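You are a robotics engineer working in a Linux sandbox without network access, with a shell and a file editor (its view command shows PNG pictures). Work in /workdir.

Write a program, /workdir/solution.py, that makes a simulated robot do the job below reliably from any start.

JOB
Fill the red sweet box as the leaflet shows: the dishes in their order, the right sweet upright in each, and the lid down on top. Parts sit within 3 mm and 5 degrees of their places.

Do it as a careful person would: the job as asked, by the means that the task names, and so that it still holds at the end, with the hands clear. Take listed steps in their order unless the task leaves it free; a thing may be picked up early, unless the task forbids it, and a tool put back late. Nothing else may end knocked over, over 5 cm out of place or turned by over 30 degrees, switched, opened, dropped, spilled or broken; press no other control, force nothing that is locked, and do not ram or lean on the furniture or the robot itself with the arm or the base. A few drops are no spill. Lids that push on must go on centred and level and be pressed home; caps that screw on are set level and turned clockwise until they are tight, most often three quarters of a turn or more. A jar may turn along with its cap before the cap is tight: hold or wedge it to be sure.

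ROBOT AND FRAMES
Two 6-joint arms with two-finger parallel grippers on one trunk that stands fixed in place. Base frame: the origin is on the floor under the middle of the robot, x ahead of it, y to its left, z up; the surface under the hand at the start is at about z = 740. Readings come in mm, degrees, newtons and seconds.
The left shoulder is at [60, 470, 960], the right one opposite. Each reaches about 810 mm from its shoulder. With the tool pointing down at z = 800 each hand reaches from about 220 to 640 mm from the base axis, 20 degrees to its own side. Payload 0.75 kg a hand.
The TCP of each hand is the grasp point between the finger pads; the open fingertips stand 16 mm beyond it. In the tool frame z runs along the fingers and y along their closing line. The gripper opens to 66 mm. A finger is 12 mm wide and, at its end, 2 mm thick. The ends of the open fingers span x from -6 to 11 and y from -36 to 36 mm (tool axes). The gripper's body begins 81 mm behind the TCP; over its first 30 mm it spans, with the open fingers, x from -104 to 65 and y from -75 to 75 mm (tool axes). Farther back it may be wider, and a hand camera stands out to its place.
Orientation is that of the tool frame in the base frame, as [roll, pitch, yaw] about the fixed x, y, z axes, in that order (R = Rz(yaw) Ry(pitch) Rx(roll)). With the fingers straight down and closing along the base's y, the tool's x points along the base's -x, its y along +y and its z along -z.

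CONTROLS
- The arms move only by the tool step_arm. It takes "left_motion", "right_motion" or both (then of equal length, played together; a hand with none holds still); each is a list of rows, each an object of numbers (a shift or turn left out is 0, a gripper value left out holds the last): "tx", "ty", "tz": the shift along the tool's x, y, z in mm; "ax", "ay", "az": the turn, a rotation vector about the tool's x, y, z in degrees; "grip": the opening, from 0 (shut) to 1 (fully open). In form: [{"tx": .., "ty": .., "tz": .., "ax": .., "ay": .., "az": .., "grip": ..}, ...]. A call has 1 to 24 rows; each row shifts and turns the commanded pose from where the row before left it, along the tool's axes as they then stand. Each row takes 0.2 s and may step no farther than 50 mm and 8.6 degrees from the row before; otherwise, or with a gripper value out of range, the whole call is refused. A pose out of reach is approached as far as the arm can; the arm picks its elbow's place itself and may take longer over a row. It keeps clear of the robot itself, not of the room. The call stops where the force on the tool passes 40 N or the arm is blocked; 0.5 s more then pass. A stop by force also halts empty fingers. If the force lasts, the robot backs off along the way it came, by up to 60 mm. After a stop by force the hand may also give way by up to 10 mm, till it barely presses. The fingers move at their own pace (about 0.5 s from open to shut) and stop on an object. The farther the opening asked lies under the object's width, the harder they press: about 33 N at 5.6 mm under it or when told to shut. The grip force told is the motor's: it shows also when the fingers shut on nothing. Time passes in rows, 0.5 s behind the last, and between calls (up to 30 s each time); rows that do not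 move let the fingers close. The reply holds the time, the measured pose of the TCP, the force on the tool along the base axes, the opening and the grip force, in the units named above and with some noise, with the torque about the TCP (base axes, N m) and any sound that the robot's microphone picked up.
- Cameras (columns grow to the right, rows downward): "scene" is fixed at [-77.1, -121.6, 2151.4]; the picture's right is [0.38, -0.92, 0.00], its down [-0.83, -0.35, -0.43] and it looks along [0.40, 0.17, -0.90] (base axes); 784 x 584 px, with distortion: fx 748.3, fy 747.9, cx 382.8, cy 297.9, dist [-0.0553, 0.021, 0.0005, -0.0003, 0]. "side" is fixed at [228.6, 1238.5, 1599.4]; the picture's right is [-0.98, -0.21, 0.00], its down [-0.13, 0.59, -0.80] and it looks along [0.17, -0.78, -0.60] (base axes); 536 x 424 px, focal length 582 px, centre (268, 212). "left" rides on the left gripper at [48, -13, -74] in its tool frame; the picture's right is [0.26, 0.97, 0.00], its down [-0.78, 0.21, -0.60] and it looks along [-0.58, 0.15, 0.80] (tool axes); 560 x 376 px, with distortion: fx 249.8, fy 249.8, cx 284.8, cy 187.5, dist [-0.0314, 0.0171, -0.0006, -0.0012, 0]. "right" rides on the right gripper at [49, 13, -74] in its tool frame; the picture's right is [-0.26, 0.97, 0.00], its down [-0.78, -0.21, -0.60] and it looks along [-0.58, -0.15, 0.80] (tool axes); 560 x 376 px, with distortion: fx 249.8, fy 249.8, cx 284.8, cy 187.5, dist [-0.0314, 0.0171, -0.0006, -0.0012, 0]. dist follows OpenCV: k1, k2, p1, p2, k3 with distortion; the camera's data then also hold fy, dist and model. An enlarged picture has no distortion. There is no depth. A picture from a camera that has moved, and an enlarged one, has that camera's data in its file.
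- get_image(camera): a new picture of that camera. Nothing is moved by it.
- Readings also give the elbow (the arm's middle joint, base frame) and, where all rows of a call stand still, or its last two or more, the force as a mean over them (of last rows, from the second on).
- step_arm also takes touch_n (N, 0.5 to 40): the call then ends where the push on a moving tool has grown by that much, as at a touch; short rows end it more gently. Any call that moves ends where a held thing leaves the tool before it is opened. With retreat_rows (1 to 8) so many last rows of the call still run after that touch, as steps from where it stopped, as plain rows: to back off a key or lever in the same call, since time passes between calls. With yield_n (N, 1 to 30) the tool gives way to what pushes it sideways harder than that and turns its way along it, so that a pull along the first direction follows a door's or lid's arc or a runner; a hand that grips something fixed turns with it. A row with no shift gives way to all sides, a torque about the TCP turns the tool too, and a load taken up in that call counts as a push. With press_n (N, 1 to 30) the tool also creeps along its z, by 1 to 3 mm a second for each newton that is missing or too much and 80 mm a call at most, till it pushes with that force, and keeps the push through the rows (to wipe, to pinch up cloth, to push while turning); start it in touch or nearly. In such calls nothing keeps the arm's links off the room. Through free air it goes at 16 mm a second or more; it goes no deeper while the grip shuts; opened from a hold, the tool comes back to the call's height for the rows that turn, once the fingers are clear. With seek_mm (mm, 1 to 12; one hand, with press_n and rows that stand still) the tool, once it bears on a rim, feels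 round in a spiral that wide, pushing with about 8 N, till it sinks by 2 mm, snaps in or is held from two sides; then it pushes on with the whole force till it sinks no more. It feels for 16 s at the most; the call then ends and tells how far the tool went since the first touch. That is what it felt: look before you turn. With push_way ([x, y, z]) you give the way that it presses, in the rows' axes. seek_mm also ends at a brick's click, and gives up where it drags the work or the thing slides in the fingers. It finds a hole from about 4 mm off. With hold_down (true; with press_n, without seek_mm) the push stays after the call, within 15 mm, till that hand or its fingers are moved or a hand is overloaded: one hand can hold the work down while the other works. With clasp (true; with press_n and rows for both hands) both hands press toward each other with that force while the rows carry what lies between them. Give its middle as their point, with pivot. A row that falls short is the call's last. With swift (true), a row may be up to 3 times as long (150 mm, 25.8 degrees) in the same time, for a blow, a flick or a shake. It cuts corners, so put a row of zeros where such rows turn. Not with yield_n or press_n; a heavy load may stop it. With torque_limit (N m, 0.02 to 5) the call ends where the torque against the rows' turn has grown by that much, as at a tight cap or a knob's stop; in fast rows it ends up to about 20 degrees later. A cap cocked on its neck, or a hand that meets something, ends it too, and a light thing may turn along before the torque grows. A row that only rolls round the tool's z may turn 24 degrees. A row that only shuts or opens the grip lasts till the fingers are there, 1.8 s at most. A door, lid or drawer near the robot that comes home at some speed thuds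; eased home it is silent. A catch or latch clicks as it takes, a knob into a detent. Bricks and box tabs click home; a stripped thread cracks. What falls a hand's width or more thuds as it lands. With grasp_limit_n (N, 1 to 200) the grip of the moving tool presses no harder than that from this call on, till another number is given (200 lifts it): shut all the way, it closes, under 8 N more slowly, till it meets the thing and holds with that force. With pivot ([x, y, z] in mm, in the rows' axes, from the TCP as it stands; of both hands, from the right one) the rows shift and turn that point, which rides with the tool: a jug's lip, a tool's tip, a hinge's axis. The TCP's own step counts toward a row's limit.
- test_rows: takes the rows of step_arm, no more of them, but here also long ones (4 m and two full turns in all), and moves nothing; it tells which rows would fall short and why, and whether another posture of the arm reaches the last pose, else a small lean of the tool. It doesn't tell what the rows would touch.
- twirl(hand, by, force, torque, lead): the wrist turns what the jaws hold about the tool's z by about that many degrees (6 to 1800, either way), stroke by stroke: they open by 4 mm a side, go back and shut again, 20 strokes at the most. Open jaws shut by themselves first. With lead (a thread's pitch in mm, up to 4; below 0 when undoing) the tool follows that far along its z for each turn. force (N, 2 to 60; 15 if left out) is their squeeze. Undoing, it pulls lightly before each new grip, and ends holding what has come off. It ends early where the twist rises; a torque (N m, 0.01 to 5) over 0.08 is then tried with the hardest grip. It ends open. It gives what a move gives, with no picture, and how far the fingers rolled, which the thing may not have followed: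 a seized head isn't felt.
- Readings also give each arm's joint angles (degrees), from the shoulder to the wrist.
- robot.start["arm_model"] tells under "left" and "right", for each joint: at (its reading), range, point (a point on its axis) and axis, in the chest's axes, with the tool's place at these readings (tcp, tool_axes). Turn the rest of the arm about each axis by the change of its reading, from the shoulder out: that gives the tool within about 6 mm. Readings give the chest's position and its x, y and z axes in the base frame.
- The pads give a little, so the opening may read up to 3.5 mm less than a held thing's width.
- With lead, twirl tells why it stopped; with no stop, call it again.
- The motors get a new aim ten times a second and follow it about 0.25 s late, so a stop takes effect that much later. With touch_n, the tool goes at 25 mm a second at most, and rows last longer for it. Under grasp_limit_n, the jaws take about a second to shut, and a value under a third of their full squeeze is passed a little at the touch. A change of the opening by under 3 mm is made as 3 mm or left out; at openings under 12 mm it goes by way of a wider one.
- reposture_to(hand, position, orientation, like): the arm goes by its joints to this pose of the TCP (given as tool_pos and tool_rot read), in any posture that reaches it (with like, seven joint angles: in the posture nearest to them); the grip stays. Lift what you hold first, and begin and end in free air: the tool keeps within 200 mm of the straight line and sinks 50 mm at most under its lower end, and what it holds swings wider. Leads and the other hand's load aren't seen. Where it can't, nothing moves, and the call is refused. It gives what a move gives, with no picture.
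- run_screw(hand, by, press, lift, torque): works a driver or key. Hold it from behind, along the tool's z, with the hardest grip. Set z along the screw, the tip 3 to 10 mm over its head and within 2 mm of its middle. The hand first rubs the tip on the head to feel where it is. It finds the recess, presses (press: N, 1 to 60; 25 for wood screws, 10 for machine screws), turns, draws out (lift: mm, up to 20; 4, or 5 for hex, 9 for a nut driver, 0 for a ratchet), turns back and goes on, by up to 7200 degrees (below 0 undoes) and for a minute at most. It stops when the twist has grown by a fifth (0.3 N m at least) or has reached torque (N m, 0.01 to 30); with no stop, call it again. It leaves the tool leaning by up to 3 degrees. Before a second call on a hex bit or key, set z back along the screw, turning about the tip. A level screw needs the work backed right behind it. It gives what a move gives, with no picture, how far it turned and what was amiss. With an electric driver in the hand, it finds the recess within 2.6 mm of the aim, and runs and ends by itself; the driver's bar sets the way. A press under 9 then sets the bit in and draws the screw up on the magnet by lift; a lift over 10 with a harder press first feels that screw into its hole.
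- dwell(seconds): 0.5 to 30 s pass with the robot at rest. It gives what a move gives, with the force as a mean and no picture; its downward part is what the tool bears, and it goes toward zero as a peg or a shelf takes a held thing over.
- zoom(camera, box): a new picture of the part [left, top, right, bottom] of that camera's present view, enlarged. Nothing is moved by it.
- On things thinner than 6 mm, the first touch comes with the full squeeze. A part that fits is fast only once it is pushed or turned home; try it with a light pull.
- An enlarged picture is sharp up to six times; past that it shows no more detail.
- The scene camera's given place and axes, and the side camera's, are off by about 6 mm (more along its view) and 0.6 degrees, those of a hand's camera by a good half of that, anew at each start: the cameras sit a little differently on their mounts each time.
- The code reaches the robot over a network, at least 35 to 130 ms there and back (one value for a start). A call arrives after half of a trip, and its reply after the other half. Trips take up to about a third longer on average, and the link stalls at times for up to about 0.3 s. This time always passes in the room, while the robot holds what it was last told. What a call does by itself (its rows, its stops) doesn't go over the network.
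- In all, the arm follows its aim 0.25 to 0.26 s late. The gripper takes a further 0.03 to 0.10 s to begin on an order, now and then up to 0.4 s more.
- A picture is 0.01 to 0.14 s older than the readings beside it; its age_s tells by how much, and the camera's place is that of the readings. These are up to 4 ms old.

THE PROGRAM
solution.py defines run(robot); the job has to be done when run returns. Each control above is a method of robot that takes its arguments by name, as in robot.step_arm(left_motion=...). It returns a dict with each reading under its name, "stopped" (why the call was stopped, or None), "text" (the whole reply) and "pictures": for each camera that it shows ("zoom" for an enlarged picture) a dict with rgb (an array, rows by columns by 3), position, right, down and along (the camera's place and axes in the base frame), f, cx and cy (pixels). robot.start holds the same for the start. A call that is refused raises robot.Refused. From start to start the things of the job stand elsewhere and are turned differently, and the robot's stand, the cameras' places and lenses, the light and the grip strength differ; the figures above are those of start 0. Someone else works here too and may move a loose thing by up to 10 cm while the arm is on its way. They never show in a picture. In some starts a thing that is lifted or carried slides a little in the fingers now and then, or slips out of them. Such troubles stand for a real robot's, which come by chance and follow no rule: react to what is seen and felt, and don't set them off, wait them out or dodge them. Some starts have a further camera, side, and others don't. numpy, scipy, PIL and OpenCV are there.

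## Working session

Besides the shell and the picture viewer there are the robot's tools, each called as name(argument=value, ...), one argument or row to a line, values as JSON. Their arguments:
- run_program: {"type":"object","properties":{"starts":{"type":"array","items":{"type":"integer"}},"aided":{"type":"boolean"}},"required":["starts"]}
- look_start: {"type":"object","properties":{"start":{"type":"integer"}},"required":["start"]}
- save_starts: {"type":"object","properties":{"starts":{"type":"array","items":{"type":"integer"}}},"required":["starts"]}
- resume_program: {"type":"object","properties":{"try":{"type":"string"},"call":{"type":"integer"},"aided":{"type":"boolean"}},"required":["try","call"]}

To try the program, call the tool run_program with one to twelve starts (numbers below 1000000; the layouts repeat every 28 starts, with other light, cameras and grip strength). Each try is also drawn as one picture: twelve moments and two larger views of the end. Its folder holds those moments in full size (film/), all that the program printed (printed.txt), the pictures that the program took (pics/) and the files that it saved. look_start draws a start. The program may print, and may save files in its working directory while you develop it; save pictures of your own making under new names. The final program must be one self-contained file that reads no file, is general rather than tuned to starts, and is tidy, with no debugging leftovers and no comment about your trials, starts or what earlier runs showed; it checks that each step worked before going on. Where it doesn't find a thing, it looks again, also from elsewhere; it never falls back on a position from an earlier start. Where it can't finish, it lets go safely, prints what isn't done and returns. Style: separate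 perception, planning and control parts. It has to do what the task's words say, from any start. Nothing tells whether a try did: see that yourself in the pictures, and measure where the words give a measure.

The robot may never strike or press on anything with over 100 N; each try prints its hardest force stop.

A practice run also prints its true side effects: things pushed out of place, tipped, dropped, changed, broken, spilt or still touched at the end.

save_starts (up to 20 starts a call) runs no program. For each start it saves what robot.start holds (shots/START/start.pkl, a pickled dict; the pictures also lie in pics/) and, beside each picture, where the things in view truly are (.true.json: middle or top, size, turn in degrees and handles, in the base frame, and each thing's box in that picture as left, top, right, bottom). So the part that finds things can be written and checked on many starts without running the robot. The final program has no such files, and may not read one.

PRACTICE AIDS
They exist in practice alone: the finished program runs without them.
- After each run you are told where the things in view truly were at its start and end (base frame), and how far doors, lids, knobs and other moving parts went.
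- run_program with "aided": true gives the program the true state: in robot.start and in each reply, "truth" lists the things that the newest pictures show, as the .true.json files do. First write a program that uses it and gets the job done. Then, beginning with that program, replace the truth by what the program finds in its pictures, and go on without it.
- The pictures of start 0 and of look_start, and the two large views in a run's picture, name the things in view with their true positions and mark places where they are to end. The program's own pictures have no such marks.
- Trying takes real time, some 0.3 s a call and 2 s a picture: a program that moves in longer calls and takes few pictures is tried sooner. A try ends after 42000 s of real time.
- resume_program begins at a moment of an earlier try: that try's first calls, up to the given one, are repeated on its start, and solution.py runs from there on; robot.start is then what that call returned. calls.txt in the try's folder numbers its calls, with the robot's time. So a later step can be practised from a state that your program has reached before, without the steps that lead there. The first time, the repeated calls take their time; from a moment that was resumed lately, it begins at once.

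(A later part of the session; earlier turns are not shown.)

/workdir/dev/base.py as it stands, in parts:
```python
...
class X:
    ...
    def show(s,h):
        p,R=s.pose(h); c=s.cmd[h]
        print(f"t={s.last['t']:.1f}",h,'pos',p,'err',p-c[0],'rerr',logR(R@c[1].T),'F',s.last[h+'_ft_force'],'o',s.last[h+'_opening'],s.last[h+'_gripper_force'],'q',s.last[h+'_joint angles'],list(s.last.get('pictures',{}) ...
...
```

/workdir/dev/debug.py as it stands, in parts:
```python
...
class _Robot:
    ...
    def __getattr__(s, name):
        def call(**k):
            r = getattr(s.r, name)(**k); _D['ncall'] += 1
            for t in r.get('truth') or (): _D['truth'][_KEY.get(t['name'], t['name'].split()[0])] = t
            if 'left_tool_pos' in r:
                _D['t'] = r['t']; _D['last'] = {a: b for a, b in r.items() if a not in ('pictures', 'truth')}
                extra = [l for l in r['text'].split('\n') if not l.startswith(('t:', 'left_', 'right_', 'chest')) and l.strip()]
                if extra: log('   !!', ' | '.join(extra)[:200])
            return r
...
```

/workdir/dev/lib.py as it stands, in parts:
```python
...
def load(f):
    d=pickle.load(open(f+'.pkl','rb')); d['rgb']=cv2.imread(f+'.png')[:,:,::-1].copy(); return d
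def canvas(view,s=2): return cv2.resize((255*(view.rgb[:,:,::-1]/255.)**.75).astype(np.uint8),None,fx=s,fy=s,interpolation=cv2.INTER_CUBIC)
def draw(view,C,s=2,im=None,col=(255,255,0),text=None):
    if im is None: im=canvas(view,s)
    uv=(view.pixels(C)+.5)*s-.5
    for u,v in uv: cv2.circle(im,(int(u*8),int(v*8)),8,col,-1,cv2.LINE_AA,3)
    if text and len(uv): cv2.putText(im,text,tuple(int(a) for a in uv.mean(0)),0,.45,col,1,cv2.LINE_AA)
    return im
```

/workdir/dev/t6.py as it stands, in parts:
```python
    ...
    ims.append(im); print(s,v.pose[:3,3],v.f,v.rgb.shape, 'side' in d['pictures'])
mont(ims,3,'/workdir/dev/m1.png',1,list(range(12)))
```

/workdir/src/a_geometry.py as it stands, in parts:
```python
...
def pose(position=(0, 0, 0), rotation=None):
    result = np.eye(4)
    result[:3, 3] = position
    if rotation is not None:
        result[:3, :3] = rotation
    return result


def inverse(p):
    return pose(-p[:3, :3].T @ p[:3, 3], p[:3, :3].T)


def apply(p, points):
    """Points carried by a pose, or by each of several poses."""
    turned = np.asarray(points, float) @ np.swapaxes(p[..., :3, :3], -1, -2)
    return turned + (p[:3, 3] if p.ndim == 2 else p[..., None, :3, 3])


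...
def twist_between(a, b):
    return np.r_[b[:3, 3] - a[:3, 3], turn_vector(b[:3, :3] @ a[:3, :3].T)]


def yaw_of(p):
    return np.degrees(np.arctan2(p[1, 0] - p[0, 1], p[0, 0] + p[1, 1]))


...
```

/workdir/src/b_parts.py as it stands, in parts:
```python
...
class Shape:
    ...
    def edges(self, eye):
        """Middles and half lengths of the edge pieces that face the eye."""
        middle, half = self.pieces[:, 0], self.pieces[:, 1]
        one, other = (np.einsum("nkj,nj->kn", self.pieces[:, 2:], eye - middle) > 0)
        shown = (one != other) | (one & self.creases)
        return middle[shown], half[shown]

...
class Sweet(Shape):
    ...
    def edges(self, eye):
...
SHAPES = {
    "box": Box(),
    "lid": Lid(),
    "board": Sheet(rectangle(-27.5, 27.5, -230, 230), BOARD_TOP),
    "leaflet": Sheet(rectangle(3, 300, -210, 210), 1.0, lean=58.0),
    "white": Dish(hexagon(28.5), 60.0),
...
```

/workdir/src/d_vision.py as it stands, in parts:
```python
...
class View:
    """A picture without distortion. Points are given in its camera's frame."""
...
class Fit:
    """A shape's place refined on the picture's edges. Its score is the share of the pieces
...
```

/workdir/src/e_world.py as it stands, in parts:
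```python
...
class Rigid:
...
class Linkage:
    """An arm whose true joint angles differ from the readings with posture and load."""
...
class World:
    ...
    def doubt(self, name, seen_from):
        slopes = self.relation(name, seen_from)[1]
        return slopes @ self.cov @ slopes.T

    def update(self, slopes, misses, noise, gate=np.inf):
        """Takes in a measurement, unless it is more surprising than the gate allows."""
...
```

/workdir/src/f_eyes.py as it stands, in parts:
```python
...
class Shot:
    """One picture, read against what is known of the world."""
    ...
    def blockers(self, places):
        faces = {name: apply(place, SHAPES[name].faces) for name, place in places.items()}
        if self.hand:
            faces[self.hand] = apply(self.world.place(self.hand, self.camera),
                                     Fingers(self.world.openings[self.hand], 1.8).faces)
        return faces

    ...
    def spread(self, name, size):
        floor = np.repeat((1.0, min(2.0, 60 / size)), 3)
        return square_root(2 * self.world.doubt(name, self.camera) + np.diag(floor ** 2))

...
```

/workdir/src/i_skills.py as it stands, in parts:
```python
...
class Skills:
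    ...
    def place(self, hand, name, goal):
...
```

```bash
cd /workdir && cut -c1-190 runs/008_start12/log.txt | head -150; ls runs/008_start12 | head -8
```

```text
   3.5 c4    !! right joints allow a turn about the tool's z of: [170.0, -170.0]
   6.7 c5    !! left joints allow a turn about the tool's z of: [170.0, -170.0]
   6.7 c21 SURVEY p016 missing []
  33.3 c22    !! right joints allow a turn about the tool's z of: [170.0, -170.0]
  33.3 c23     p017 r right98
  33.3 c24     p018 r right99
  33.3 c25     p019 r lid98 box98 leaflet99
  36.3 c26    !! right joints allow a turn about the tool's z of: [100.0, -240.0]
  36.3 c27     p020 r box92 lid89 board99 tea98 peach91 almond74
  40.1 c28    !! right joints allow a turn about the tool's z of: [70.0, -270.0]
  40.1 c29     p021 r lid98 board96 sesame85 almond73 taro99 peach81
  45.9 c30    !! right joints allow a turn about the tool's z of: [210.0, -130.0]
  47.9 c31    !! right joints allow a turn about the tool's z of: [240.0, -100.0]
  47.9 c32     p022 r right99
  47.9 c33     p023 r right99
  47.9 c34     p024 r box93 green88 white95 board99 peach74
  51.3 c35    !! right joints allow a turn about the tool's z of: [270.0, -70.0]
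  51.3 c36     p025 r lid98 box99 board86 mooncake93 almond75
  55.0 c37    !! right joints allow a turn about the tool's z of: [170.0, -170.0]
  58.9 c38    !! left joints allow a turn about the tool's z of: [170.0, -170.0]
  58.9 c39     p026 l left98
  58.9 c40     p027 l left99
  58.9 c41     p028 l box96 green90 purple89 leaflet86
  62.4 c42    !! left joints allow a turn about the tool's z of: [100.0, -250.0]
  62.4 c43     p029 l purple83 pink95 green87
  66.5 c44    !! left joints allow a turn about the tool's z of: [60.0, -280.0]
  66.5 c45     p030 l box92 lid98 board96 tea99 foil82 peach92
  72.3 c46    !! left joints allow a turn about the tool's z of: [220.0, -130.0]
  74.1 c47    !! left joints allow a turn about the tool's z of: [240.0, -100.0]
  74.1 c48     p031 l left99
  74.1 c49     p032 l left99
  74.1 c50     p033 l green95 orange96 pink92 purple82 blue86
  78.0 c51    !! left joints allow a turn about the tool's z of: [260.0, -80.0]
  78.0 c52     p034 l purple97 pink91 blue64 orange81 yellow99
  78.0 c52 SLIDE box left [-40.1  86.1   0. ] [505.1  51.6 740. ] 52.0
  81.9 c53    !! left joints allow a turn about the tool's z of: [260.0, -80.0]
  81.9 c54     p035 l box89 orange93 green78 white99 pink79 purple88
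  83.9 c55    !! left joints allow a turn about the tool's z of: [260.0, -80.0]
  83.9 c55       line z 40.9 miss [ 4.3 -0.3  3.5 -0.1 -0.5 -0. ] F [0.6, -0.4, 1.1]
  84.8 c56    !! left joints allow a turn about the tool's z of: [260.0, -80.0]
  84.8 c56       line z 40.9 miss [ 2.   0.4  1.6 -0.1 -0.1  0. ] F [1.1, -1.1, -0.7]
  84.8 c57     p036 l box97 green84
  86.3 c58    !! left joints allow a turn about the tool's z of: [260.0, -80.0]
  86.3 c58       line z 26.6 miss [ 2.4  1.6 -1.3 -0.  -0.3 -0. ] F [1.1, 0.5, 1.7]
  87.1 c59    !! left joints allow a turn about the tool's z of: [260.0, -80.0]
  87.1 c59       line z 26.6 miss [-0.5 -0.5  2.2  0.1  0.2 -0.2] F [0.5, 0.1, -0.9]
  87.9 c60    !! left joints allow a turn about the tool's z of: [260.0, -80.0]
  87.9 c60       line z 26.6 miss [-0.3 -0.7 -0.8  0.   0.2 -0.1] F [-0.5, -0.6, 1.3]
  88.9 c61    !! left joints allow a turn about the tool's z of: [260.0, -80.0]
  88.9 c61    grip 0 {'grasp_limit_n': 200} -> 8.8 21.7
  92.3 c62    !! left joints allow a turn about the tool's z of: [260.0, -90.0]
  92.3 c62       line z 26.1 miss [-3.1 -2.1 -1.  -0.6 -0.1 -0.1] F [3.6, -3.4, -2.7]
  93.3 c63    !! left joints allow a turn about the tool's z of: [260.0, -90.0]
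  93.3 c63    grip 13.0 {} -> 12.8 0.1
  94.8 c64    !! left joints allow a turn about the tool's z of: [260.0, -90.0]
  94.8 c64       line z 61.7 miss [ 0.1 -0.3  0.6 -0.3 -0.2  0. ] F [0.0, 0.2, -1.9]
  96.4 c65    !! left joints allow a turn about the tool's z of: [260.0, -90.0]
  96.4 c65       line z 87.2 miss [-0.1  1.4  0.9  0.2 -0.2  0.2] F [-0.1, -0.5, -1.7]
  96.4 c66     p037 l box91 orange96 yellow93 green85 pink88 purple82
  96.4 c66 SLID [463.  134.5 740. ] 52.1
  96.4 c66 PICK white left tilt 0 cost 0.4 to box at [312.1 146.  740. ]
  98.5 c67    !! left joints allow a turn about the tool's z of: [260.0, -80.0]
  98.5 c68     p038 l box89 yellow89 orange88 white88 green91 pink80 blue85 purple84
 100.5 c69    !! left joints allow a turn about the tool's z of: [260.0, -80.0]
 100.5 c69       line z 50.6 miss [ 0.8 -0.4  1.2 -0.2 -0.1  0.2] F [-0.6, -1.3, 1.1]
 100.5 c70     p039 l box96 white94 orange94
 101.5 c71    !! left joints allow a turn about the tool's z of: [260.0, -80.0]
 101.5 c71       line z 50.6 miss [-1.4 -0.6 -0.9  0.1 -0.  -0.4] F [1.8, -2.2, -1.6]
 102.9 c72    !! left joints allow a turn about the tool's z of: [260.0, -80.0]
 102.9 c72       line z 30.1 miss [-0.7 -0.5 -0.2 -0.   0.2 -0.1] F [0.1, 0.1, 1.3]
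 103.9 c73    !! left joints allow a turn about the tool's z of: [260.0, -80.0]
 103.9 c73    grip 0 {'grasp_limit_n': 200.0} -> 2.1 22.3
 105.9 c74    !! left joints allow a turn about the tool's z of: [260.0, -80.0]
 105.9 c74       line z 81.4 miss [ 2.8 -2.   2.   0.  -0.4  0.2] F [0.3, 0.1, -2.4]
 105.9 c75     p040 l box97 white92
 105.9 c75    held white vs plan [ 0.  -2.5  1.7  6.8  3.5  0.2] open 2.1
 108.3 c76    !! left joints allow a turn about the tool's z of: [260.0, -80.0]
 108.3 c77     p041 l box90 white92 yellow96
 108.3 c77    held white vs plan [-0.4 -1.1  1.   2.5  0.8  0.1] open 2.1
 110.2 c78    !! left joints allow a turn about the tool's z of: [260.0, -80.0]
 110.2 c78       line z 74.6 miss [-2.4 -1.  -4.1  0.2  0.2  0. ] F [3.4, -2.8, -2.0]
 111.3 c79    !! left joints allow a turn about the tool's z of: [260.0, -80.0]
 111.3 c79       line z 74.6 miss [-0.8 -1.4  0.8  0.   0.4 -0.2] F [1.3, -2.0, -2.2]
 112.9 c80    !! left joints allow a turn about the tool's z of: [260.0, -80.0]
 112.9 c80       line z 49.6 miss [ 0.8 -1.2  3.5 -0.1 -0.3  0.4] F [-0.2, -0.5, 0.3]
 113.7 c81    !! left joints allow a turn about the tool's z of: [260.0, -80.0]
 113.7 c81       line z 49.6 miss [ 0.4 -0.6  0.9 -0.1 -0.3  0.3] F [0.3, -0.5, 1.0]
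 114.5 c82    !! left joints allow a turn about the tool's z of: [260.0, -80.0]
 114.5 c82       line z 49.6 miss [-1.6  1.1 -2.1  0.2  0.3  0.1] F [-0.3, 0.8, 0.6]
 115.3 c83    !! left joints allow a turn about the tool's z of: [260.0, -80.0]
 115.3 c83       line z 49.6 miss [-0.6  0.5 -1.7  0.3  0.2 -0.4] F [0.5, 0.8, -1.9]
 116.1 c84    !! left joints allow a turn about the tool's z of: [260.0, -80.0]
 116.1 c84       line z 49.6 miss [-0.1  0.3 -0.2  0.2  0.1 -0.1] F [2.1, -1.2, -2.1]
 116.1 c85     p042 l box95 white92
 116.1 c85    held white vs plan [-0.4 -1.   0.9  1.9  0.7  0.3] open 2.1
 117.3 c86    !! left joints allow a turn about the tool's z of: [260.0, -80.0]
 117.3 c86       line z 46.1 miss [ 1.9 -0.8  1.1 -0.2 -0.2  0.1] F [2.6, -3.6, -2.6]
 118.1 c87    !! left joints allow a turn about the tool's z of: [260.0, -80.0]
 118.1 c87       line z 46.1 miss [-0.5  0.9  0.3 -0.2 -0.1 -0. ] F [2.8, -2.6, -1.8]
 118.9 c88    !! left joints allow a turn about the tool's z of: [260.0, -80.0]
 118.9 c88       line z 46.1 miss [-2.4  2.3 -2.2  0.4  0.6  0. ] F [-2.6, 2.4, -0.1]
 119.7 c89    !! left joints allow a turn about the tool's z of: [260.0, -80.0]
 119.7 c89       line z 46.1 miss [ 0.6 -0.   0.4  0.  -0.2  0.2] F [1.9, -0.4, -1.9]
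 120.5 c90    !! left joints allow a turn about the tool's z of: [260.0, -80.0]
 120.5 c90       line z 46.1 miss [-2.7  1.3 -1.8  0.1  0.4 -0.2] F [1.3, -0.7, 0.1]
 121.9 c91    !! left joints allow a turn about the tool's z of: [260.0, -80.0]
 121.9 c91       line z 37.1 miss [ 1.1 -0.8  0.2  0.2  0.1 -0.4] F [-2.1, 2.4, 1.1]
 122.9 c92    !! left joints allow a turn about the tool's z of: [260.0, -80.0]
 122.9 c92    grip 13.0 {'grasp_limit_n': 200} -> 13.0 0.1
 124.5 c93    !! left joints allow a turn about the tool's z of: [260.0, -80.0]
 124.5 c93       line z 66.8 miss [ 0.4 -0.2  1.6  0.   0.1  0. ] F [0.3, 0.2, -1.6]
 126.1 c94    !! left joints allow a turn about the tool's z of: [260.0, -80.0]
 126.1 c94       line z 93.4 miss [ 1.1 -0.9  0.2  0.1  0.  -0.1] F [0.0, -1.0, -1.5]
 126.1 c95     p043 l box83 orange93 green82 yellow94 white89 pink82 purple80
 126.1 c95 PLACED white (array([-0.7, -0.4,  4. ,  1.1, -0.3]), 'TRUE r=1.0 a=-21.0 foot=[745.0, 771.0] tilt=0 yaw=0')
 126.1 c95 PICK white left tilt 0 cost 0.4 to box at [463.8 132.8 748.9]
 127.3 c96    !! left joints allow a turn about the tool's z of: [260.0, -80.0]
 127.3 c97     p044 l box87 orange91 green80 yellow95 white89 pink91 purple86
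 129.6 c98    !! left joints allow a turn about the tool's z of: [260.0, -90.0]
 129.6 c98       line z 59.7 miss [-1.6  0.5 -1.3 -0.2  0.3 -0.2] F [-1.0, -0.5, 1.1]
 129.6 c99     p045 l box89 white83
 131.2 c100    !! left joints allow a turn about the tool's z of: [260.0, -80.0]
 131.2 c100       line z 38.7 miss [-1.6  0.6 -1.6  0.   0.2  0.1] F [-1.8, 1.7, 0.3]
 132.3 c101    !! left joints allow a turn about the tool's z of: [260.0, -80.0]
 132.3 c101       line z 38.7 miss [ 0.6  0.   2.7  0.1 -0.2 -0. ] F [0.5, 0.3, -1.6]
 133.1 c102    !! left joints allow a turn about the tool's z of: [260.0, -90.0]
 133.1 c102       line z 38.7 miss [-1.8  0.3 -0.6  0.1  0.2  0. ] F [-1.1, 0.5, 0.8]
 133.9 c103    !! left joints allow a turn about the tool's z of: [260.0, -90.0]
 133.9 c103       line z 38.7 miss [ 0.4 -0.2 -0.   0.3  0.1 -0.2] F [-2.2, 1.9, 0.7]
 134.9 c104    !! left joints allow a turn about the tool's z of: [260.0, -90.0]
 134.9 c104    grip 0 {'grasp_limit_n': 200.0} -> 2.1 21.8
 136.8 c105    !! left joints allow a turn about the tool's z of: [260.0, -80.0]
 136.8 c105       line z 90.7 miss [-1.1  3.  -3.1  0.1  0.3  0.2] F [1.2, -0.5, -2.2]
 136.8 c106     p046 l box94 white89 yellow94
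 136.8 c106    held white vs plan [-1.1  1.   1.9 -1.4 -2.3 -0.3] open 2.1
 138.1 c107    !! left joints allow a turn about the tool's z of: [260.0, -90.0]
 138.1 c108     p047 l box96 white92 yellow92
 138.1 c108    held white vs plan [-1.4  1.6  1.5 -2.3 -2.7 -1.1] open 2.1
 139.8 c109    !! left joints allow a turn about the tool's z of: [260.0, -90.0]
 139.8 c109       line z 72.7 miss [ 0.1 -0.3  0.4  0.3  0.  -0.2] F [-0.4, 0.7, 1.0]
 141.4 c110    !! left joints allow a turn about the tool's z of: [260.0, -90.0]
 141.4 c110       line z 47.7 miss [-0.3 -0.8  0.8 -0.1  0.1 -0. ] F [-1.5, -0.7, 1.1]
 142.2 c111    !! left joints allow a turn about the tool's z of: [260.0, -90.0]
 142.2 c111       line z 47.7 miss [-0.1  0.1 -1.1 -0.1 -0.2  0.1] F [-0.5, -0.1, -0.2]
 142.2 c112     p048 l box94 white92
 142.2 c112    held white vs plan [-1.5  1.7  1.4 -2.5 -3.1 -1.3] open 2.1
 143.2 c113    !! left joints allow a turn about the tool's z of: [250.0, -90.0]
 143.2 c113       line z 44.4 miss [-1.1 -0.3  1.3  0.3 -0.2 -0.2] F [1.5, -0.2, 0.1]
 144.0 c114    !! left joints allow a turn about the tool's z of: [250.0, -90.0]
 144.0 c114       line z 44.4 miss [ 0.6 -0.4 -1.  -0.3  0.3  0.2] F [-3.9, 1.3, -0.9]
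calls.txt
film
film.png
log.txt
moves.pkl
p001.jpg
p001.pkl
p002.jpg
```

```bash
cd /workdir && ls runs/008_start12 | grep -v '^p[0-9]'; ls runs/008_start12/film
```

```text
calls.txt
film
film.png
log.txt
moves.pkl
pics
printed.txt
solution.py
00_0s.png
01_12s.png
02_51s.png
03_72s.png
04_95s.png
05_120s.png
06_149s.png
07_185s.png
08_229s.png
09_269s.png
10_338s.png
11_397s.png
```

```bash
cd /workdir && sed -i "s/not l.startswith(('t:', 'left_', 'right_', 'chest'))/not l.startswith(('t:', 'left_', 'right_', 'chest', 'left joints allow', 'right joints allow'))/" dev/debug.py && grep -v "joints allow" runs/008_start12/log.txt | sed -n '88,400p' | grep -v " line z" | cut -c1-170
```

```text
 149.1 c119    grip 13.0 {'grasp_limit_n': 200} -> 13.0 0.2
 152.2 c122     p049 l box86 orange89 yellow92 green77 white85 pink91
 152.2 c122 PLACED white (array([-0.8,  0.4,  3.9,  0.9, -0.1]), 'TRUE r=0.0 a=-30.0 foot=[745.0, 771.0] tilt=0 yaw=0')
 152.2 c122 PICK white left tilt 0 cost 0.4 to box at [463.2 133.4 748.7]
 153.7 c124     p050 l box88 orange92 yellow94 green79 white85 pink94 purple79
 155.8 c126     p051 l box93 white87
 161.7 c132    grip 0 {'grasp_limit_n': 200.0} -> 2.1 21.9
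 163.7 c134     p052 l box94 white91 yellow95
 163.7 c134    held white vs plan [-0.5  0.2  1.7  2.5 -0.1 -0. ] open 2.1
 165.0 c136     p053 l box87 white87 yellow95
 165.0 c136    held white vs plan [-0.5  0.4  1.8  0.2 -1.7 -0.1] open 2.1
 171.1 c143     p054 l box95 white93
 171.1 c143    held white vs plan [-0.6  0.1  2.6 -0.4 -1.7 -0.3] open 2.1
 175.4 c149     p055 l box95 white94
 175.4 c149    held white vs plan [-0.6  0.   3.  -0.3 -1.6 -0.3] open 2.1
 181.9 c156    grip 13.0 {'grasp_limit_n': 200} -> 13.0 0.0
 185.1 c159     p056 l box86 orange92 yellow85 green78 white89 pink93 purple89
 185.1 c159 PLACED white (array([ 0.7, -0. ,  2.5,  4.9, -0.2]), 'TRUE r=1.0 a=-21.0 foot=[745.0, 771.0] tilt=0 yaw=0')
 185.1 c159 PICK green left tilt 0 cost 0.7 to box at [561.9 281.7 740.1]
 190.6 c161     p057 l box89 green95 orange86 white85 board84 tea97 peach88
 192.8 c163     p058 l box94 green93
 198.1 c168    grip 0 {'grasp_limit_n': 200.0} -> 2.1 22.2
 200.1 c170     p059 l green99 orange96
 200.1 c170    held green vs plan [-0.7  0.5 -0.2  0.5 -1.7  0.1] open 2.1
 204.9 c172     p060 l box86 green98 orange92
 204.9 c172    held green vs plan [-1.4  0.6  1.   2.8 -2.4  0.2] open 2.1
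 208.8 c176     p061 l box96 green97
 208.8 c176    held green vs plan [-2.1  0.6  2.1  3.5 -3.6  0.2] open 2.1
 215.7 c183    grip 13.0 {'grasp_limit_n': 200} -> 13.2 0.1
 218.9 c186     p062 l box86 green91 orange97 white91 leaflet99
 218.9 c186 PLACED green (array([-0.8,  0.8,  1.9,  0.4,  0.3]), 'TRUE r=62.8 a=1.8 foot=[745.0, 771.0] tilt=0 yaw=1')
 218.9 c186 PICK yellow left tilt 12 cost 1.1 to box at [300.9 281.2 739.5]
 222.7 c188     p063 l box97 yellow89 pink94 blue91
 224.7 c190     p064 l yellow93
 229.0 c194    grip 0 {'grasp_limit_n': 200.0} -> 2.1 22.1
 231.0 c196     p065 l yellow95
 231.0 c196    held yellow vs plan [-0.4  1.   0.3  0.7 -2.2 -0.1] open 2.1
 239.2 c199     p066 l box91 yellow99 orange88
 239.2 c199    held yellow vs plan [-0.1  1.9  1.6  0.1 -3.5 -0.2] open 2.1
 245.4 c206     p067 l box95 yellow99 orange95
 245.4 c206    held yellow vs plan [-0.6  2.1  2.5  0.2 -2.7 -0.3] open 2.1
 249.0 c211     p068 l box93 yellow99 orange96
 249.0 c211    held yellow vs plan [-0.7  2.3  3.1 -0.2 -2.7 -0.4] open 2.1
 255.2 c217    grip 13.0 {'grasp_limit_n': 200} -> 13.2 0.1
 258.4 c220     p069 l box83 yellow96 green87 orange88 white93 board92
 258.4 c220 PLACED yellow (array([-0.7,  0.4,  2.1,  1.1, -0.1]), 'TRUE r=62.5 a=1.6 foot=[745.0, 771.0] tilt=0 yaw=1')
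 258.4 c220 PICK taro right tilt 10 cost 5.9 to [404.   0.] at [ 394.1 -451.2  749.2]
 269.7 c224     p070 r taro94
 271.7 c226     p071 r taro87
 277.9 c231    grip 0 {'grasp_limit_n': 3.0} -> 29.4 1.8
 279.9 c233     p072 r taro84
 279.9 c233    held taro vs plan [ 0.7 -0.3  1.2  3.5 -1.4  1.3] open 29.4
 284.6 c235     p073 r box91 board85 taro82 foil85 almond82
 284.6 c235    held taro vs plan [ 0.5 -0.5  1.4  6.2 -4.1  4.5] open 29.4
 290.2 c239    grip 34.8 {'grasp_limit_n': 200} -> 34.4 0.1
 293.4 c242     p074 r box96 lid98 board83 taro87 tea88 foil89 almond88
 293.4 c242 PLACED taro [-1.8 -0.2  0.  -0.1 -0.2 -0. ]
 293.4 c242 PICK taro left tilt 20 cost 1.3 to box at [402.2  -0.2 749. ]
 303.8 c245     p075 l box93 green89 white85 board78 taro92 tea76 foil81
 305.9 c247     p076 l box94 taro83 tea80 foil81
 310.1 c250    grip 0 {'grasp_limit_n': 3.0} -> 29.8 2.5
 312.1 c252     p077 l box95 taro90 tea91 foil79
 312.1 c252    held taro vs plan [ 2.   0.5  2.   0.4  0.2 -0.1] open 29.8
 315.0 c254     p078 l box96 yellow96 green92 orange98 white98 taro88
 315.0 c254    held taro vs plan [ 1.7  0.9  2.4  0.8 -0.8  0.1] open 29.8
 320.0 c259     p079 l box98 yellow83 green94 orange95 white97 taro85
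 320.0 c259    held taro vs plan [ 1.4  1.   2.6  1.1 -1.4  0.2] open 29.8
 326.7 c266    grip 34.8 {'grasp_limit_n': 200} -> 34.9 0.2
 329.8 c269     p080 l box88 yellow91 green89 orange96 white98 taro90
 329.8 c269 PLACED taro (array([-1. ,  0.5,  0.2,  0.7,  0. ]), 'TRUE r=63.5 a=1.8 foot=[749.0, 767.0] tilt=0 yaw=-30')
 329.8 c269 PICK foil left tilt 0 cost 2.3 to box at [319.7  18.9 754.3]
 332.9 c271     p081 l box95 green91 yellow80 orange81 white80 board99 tea93 foil92 taro58
 335.0 c273     p082 l box95 green89 white90 foil85 tea82
 339.6 c276    grip 0 {'grasp_limit_n': 3.0} -> 29.4 3.4
 341.6 c278     p083 l box94 green88 yellow83 white89 board82 foil95 tea87
 341.6 c278    held foil vs plan [-0.6  0.3 -1.3  0.  -0.5  0.2] open 29.4
 345.0 c280     p084 l box92 green95 yellow79 orange97 leaflet99 foil89
 345.0 c280    held foil vs plan [-1.7  0.7 -0.6  0.1  0.1  0.2] open 29.4
 348.2 c283     p085 l box92 green97 yellow83 white94 foil96
 348.2 c283    held foil vs plan [-2.1  0.8 -1.  -0.2  0.8  0.2] open 29.4
 355.9 c290    grip 34 {'grasp_limit_n': 200} -> 33.2 0.1
 359.2 c293     p086 l box88 green91 yellow90 orange91 white93 leaflet99 foil85 taro92
 359.2 c293 PLACED foil (array([-1.9,  2. ,  0. ,  0.3, -0. ]), 'TRUE r=66.0 a=2.9 foot=[749.0, 769.0] tilt=0 yaw=-1')
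 359.2 c293 PICK foil left tilt 0 cost 2.7 to box at [410.4 173.6 755.9]
 362.6 c295     p087 l box89 green89 yellow89 lid94 white84 board79 foil94 taro89 almond87
 364.7 c297     p088 l box90 green82 yellow91 white93 foil94
 370.7 c302    grip 0 {'grasp_limit_n': 3.0} -> 29.4 2.9
 372.7 c304     p089 l box90 green88 yellow86 lid99 white75 foil98 taro93
 372.7 c304    held foil vs plan [ 1.1 -0.2 -1.2 -0.2 -1.1  0. ] open 29.4
 376.2 c306     p090 l box90 green89 yellow80 orange96 leaflet99 foil93
 376.2 c306    held foil vs plan [ 0.8  0.  -1.2 -0.2 -1.   0.1] open 29.4
 381.1 c311     p091 l box91 green95 yellow85 foil94
 381.1 c311    held foil vs plan [ 0.8  0.1 -1.7  4.1 -5.3  4. ] open 29.4
 386.3 c317     p092 l box90 green98 yellow86 orange83 foil96
 386.3 c317    held foil vs plan [-0.1  0.6 -1.5  4.9 -5.2  4.1] open 29.4
 393.8 c324    grip 34 {'grasp_limit_n': 200} -> 34.0 0.0
 397.0 c327     p093 l box86 green91 yellow88 orange91 white84 leaflet99 foil92 taro89
 397.0 c327 PLACED foil (array([ 0.3,  0.9,  0.2,  0.3, -0. ]), 'TRUE r=62.6 a=-0.5 foot=[749.0, 769.0] tilt=0 yaw=4')
 397.0 c327 END real 356 cpu 45
```

View /workdir/runs/008_start12/film.png

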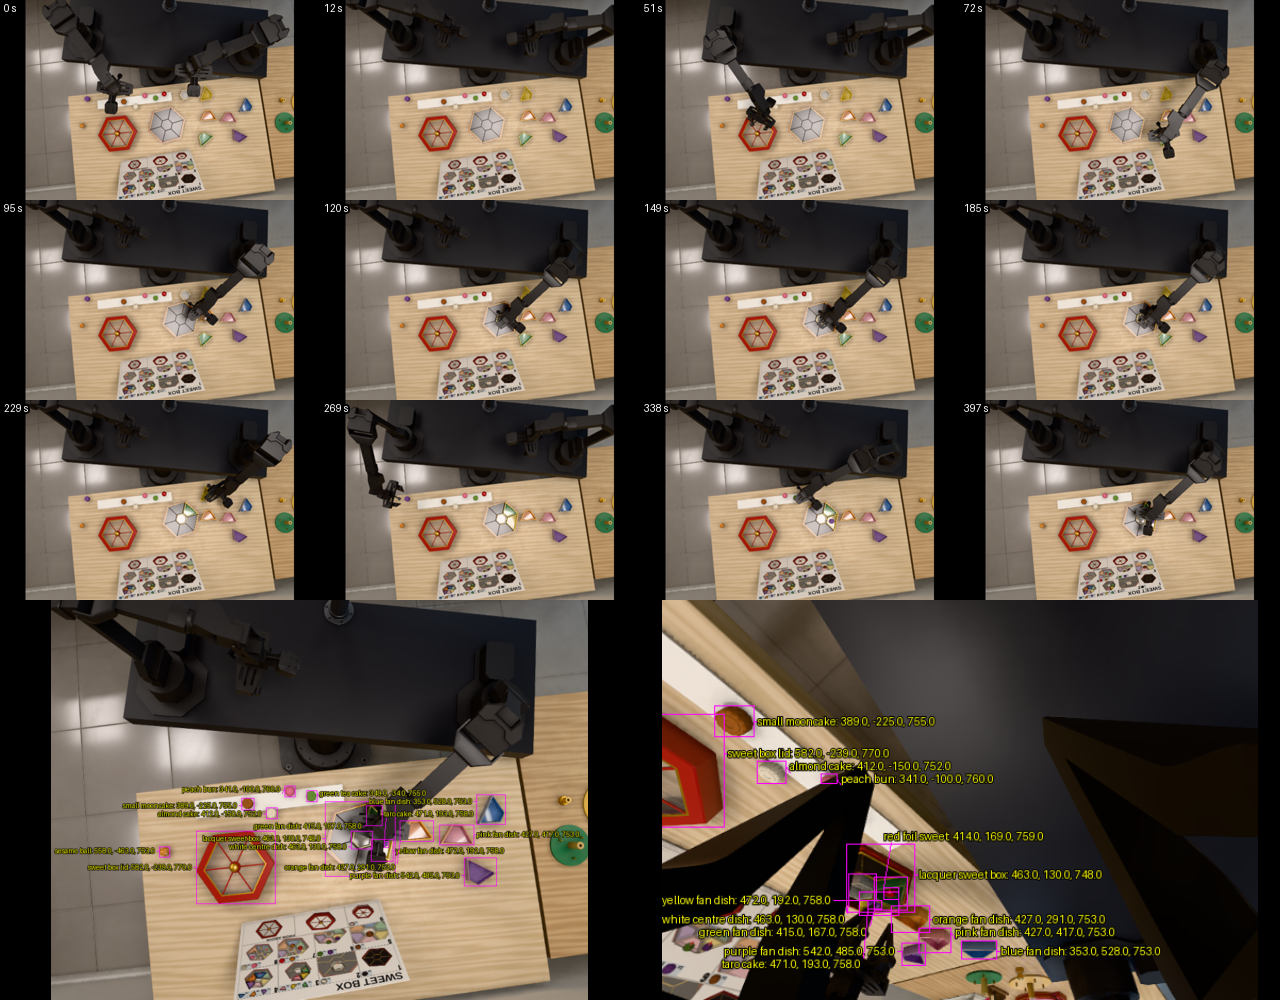

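```bash
cd /workdir && cat >> dev/lib.py <<'EOF'
def shot_of(run, n):
    f=glob.glob(f'/workdir/runs/{run}*')[0]+f'/p{int(n):03d}'
    d=pickle.load(open(f+'.pkl','rb')); d['rgb']=cv2.imread(f+'.jpg')[:,:,::-1].copy()
    w=World(); b=d['before']; w.nodes={}
    for k,v in b['nodes'].items():
        n=Linkage() if 'weights' in v else Rigid(None); vars(n).update(v); w.nodes[k]=n
    w.parents=dict(b['parents']); w.spans=dict(b['spans']); w.cov=b['cov'].astype(float); w.openings=dict(b['openings'])
    for k,v in b.get('extra',{}).items(): setattr(w,k,v)
    s=Shot(w,d['camera'],View(d)); s.meta=d
    return s
def overlay(s, places=None, names=None, scale=2):
    places=places or {k:s.world.place(k,s.camera) for k in s.world.things}
    places={k:p for k,p in places.items() if k in SHAPES}
    bl=s.blockers(places); im=canvas(s.view,scale)
    for k,p in places.items():
        if names and k not in names: continue
        e=s.edges(k,p,bl)
        if len(e[0]): draw(s.view,apply(p,e[0]),scale,im,(0,0,255) if k=='box' else (255,255,0))
    return im
EOF
cat > dev/show.py <<'EOF'
# usage: show.py run cols scale n1 n2 ... [raw]
from lib import *
a=sys.argv[1:]; raw='raw' in a; a=[x for x in a if x!='raw']
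ims=[]
for n in a[3:]:
    s=shot_of(a[0],n); im=canvas(s.view,float(a[2])) if raw else overlay(s,s.meta.get('after'),scale=float(a[2]))
    cv2.putText(im,'p'+n,(4,14),0,.5,(0,255,0),1); ims.append(im)
c=int(a[1]); h=max(i.shape[0] for i in ims); w=max(i.shape[1] for i in ims)
M=np.zeros((h*-(-len(ims)//c),w*c,3),np.uint8)
for i,im in enumerate(ims): M[i//c*h:i//c*h+im.shape[0],i%c*w:i%c*w+im.shape[1]]=im
cv2.imwrite('/workdir/dev/m1.png',M)
EOF
cd dev && python show.py 008 1 2 43 62
```

```text
(no output)
```

View /workdir/dev/m1.png

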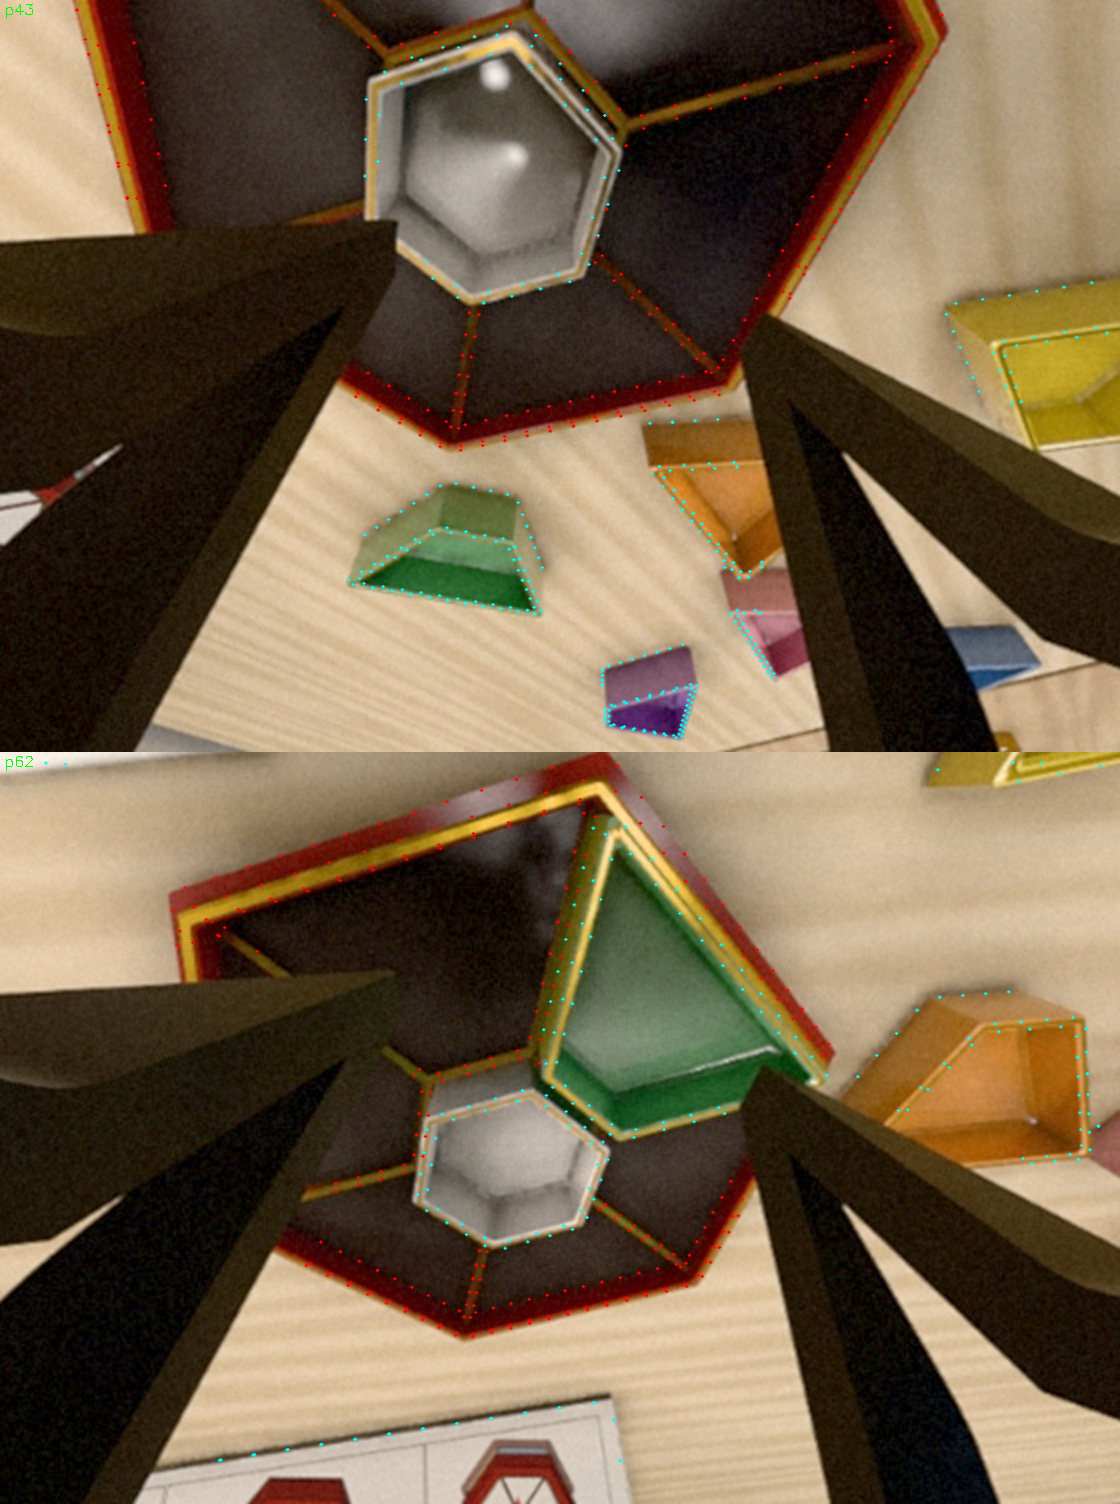

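```bash
cd /workdir/dev && cat > t15.py <<'EOF'
from lib import *
s=shot_of('008',43); w=s.world
pl=s.places(); bl=s.blockers(pl)
print('box',w.place('box')[:3,3],yaw_of(w.place('box')),'white in box',w.place('white','box')[:3,3])
F={}
for k in ('box','white','green','yellow','orange'):
    e=s.edges(k,pl[k],bl); f=Fit(s.view,e,pl[k],s.spread(k,SHAPES[k].radius)*2); F[k]=f.place
    C=w.place(s.camera)
    print(k,round(f.score,2),'fit-prior',twist_between(C@pl[k],C@f.place),'after-prior',twist_between(C@pl[k],C@s.meta['after'][k]),'sd',np.sqrt(np.diag(w.doubt(k,s.camera))))
print('white in box by fits',twist_between(pose(),inverse(F['box'])@F['white']))
im=overlay(s,F,scale=6)[0:1000,950:2050]
cv2.imwrite('m1.png',im)
EOF
python t15.py
```

```text
box [463.96 133.81 739.85] 52.04801308763347 white in box [-0.15 -4.8   5.15]
box 0.83 fit-prior [ 0.33 -0.72  0.36 -0.25 -0.12  0.  ] after-prior [ 0.28 -0.64  0.43 -0.24 -0.04 -0.02] sd [0.64 0.61 0.62 0.27 0.26 0.25]
white 0.89 fit-prior [-3.74  1.57  4.86 -1.1   0.78 -0.02] after-prior [-3.54  1.67  4.29 -1.1   0.57 -0.02] sd [2.58 2.41 2.28 2.02 2.02 2.02]
green 0.83 fit-prior [ 3.36  2.88 -3.18 -0.55  0.09  0.58] after-prior [ 0.41 -0.5  -0.14 -0.26 -0.02  0.03] sd [1.02 1.02 0.8  0.29 0.3  0.31]
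yellow 0.94 fit-prior [-1.33  0.84 -2.24 -2.03  0.65  0.73] after-prior [ 0.3  -0.37 -0.23 -0.25 -0.02  0.1 ] sd [0.78 1.06 1.   0.28 0.3  0.31]
orange 0.97 fit-prior [ 0.78  5.19 -4.35  1.46 -0.47  0.4 ] after-prior [ 0.27 -0.45 -0.27 -0.22 -0.02 -0.01] sd [0.9  0.92 0.73 0.28 0.3  0.3 ]
white in box by fits [-0.86 -0.22  9.64  0.21  1.26 -0.3 ]
```

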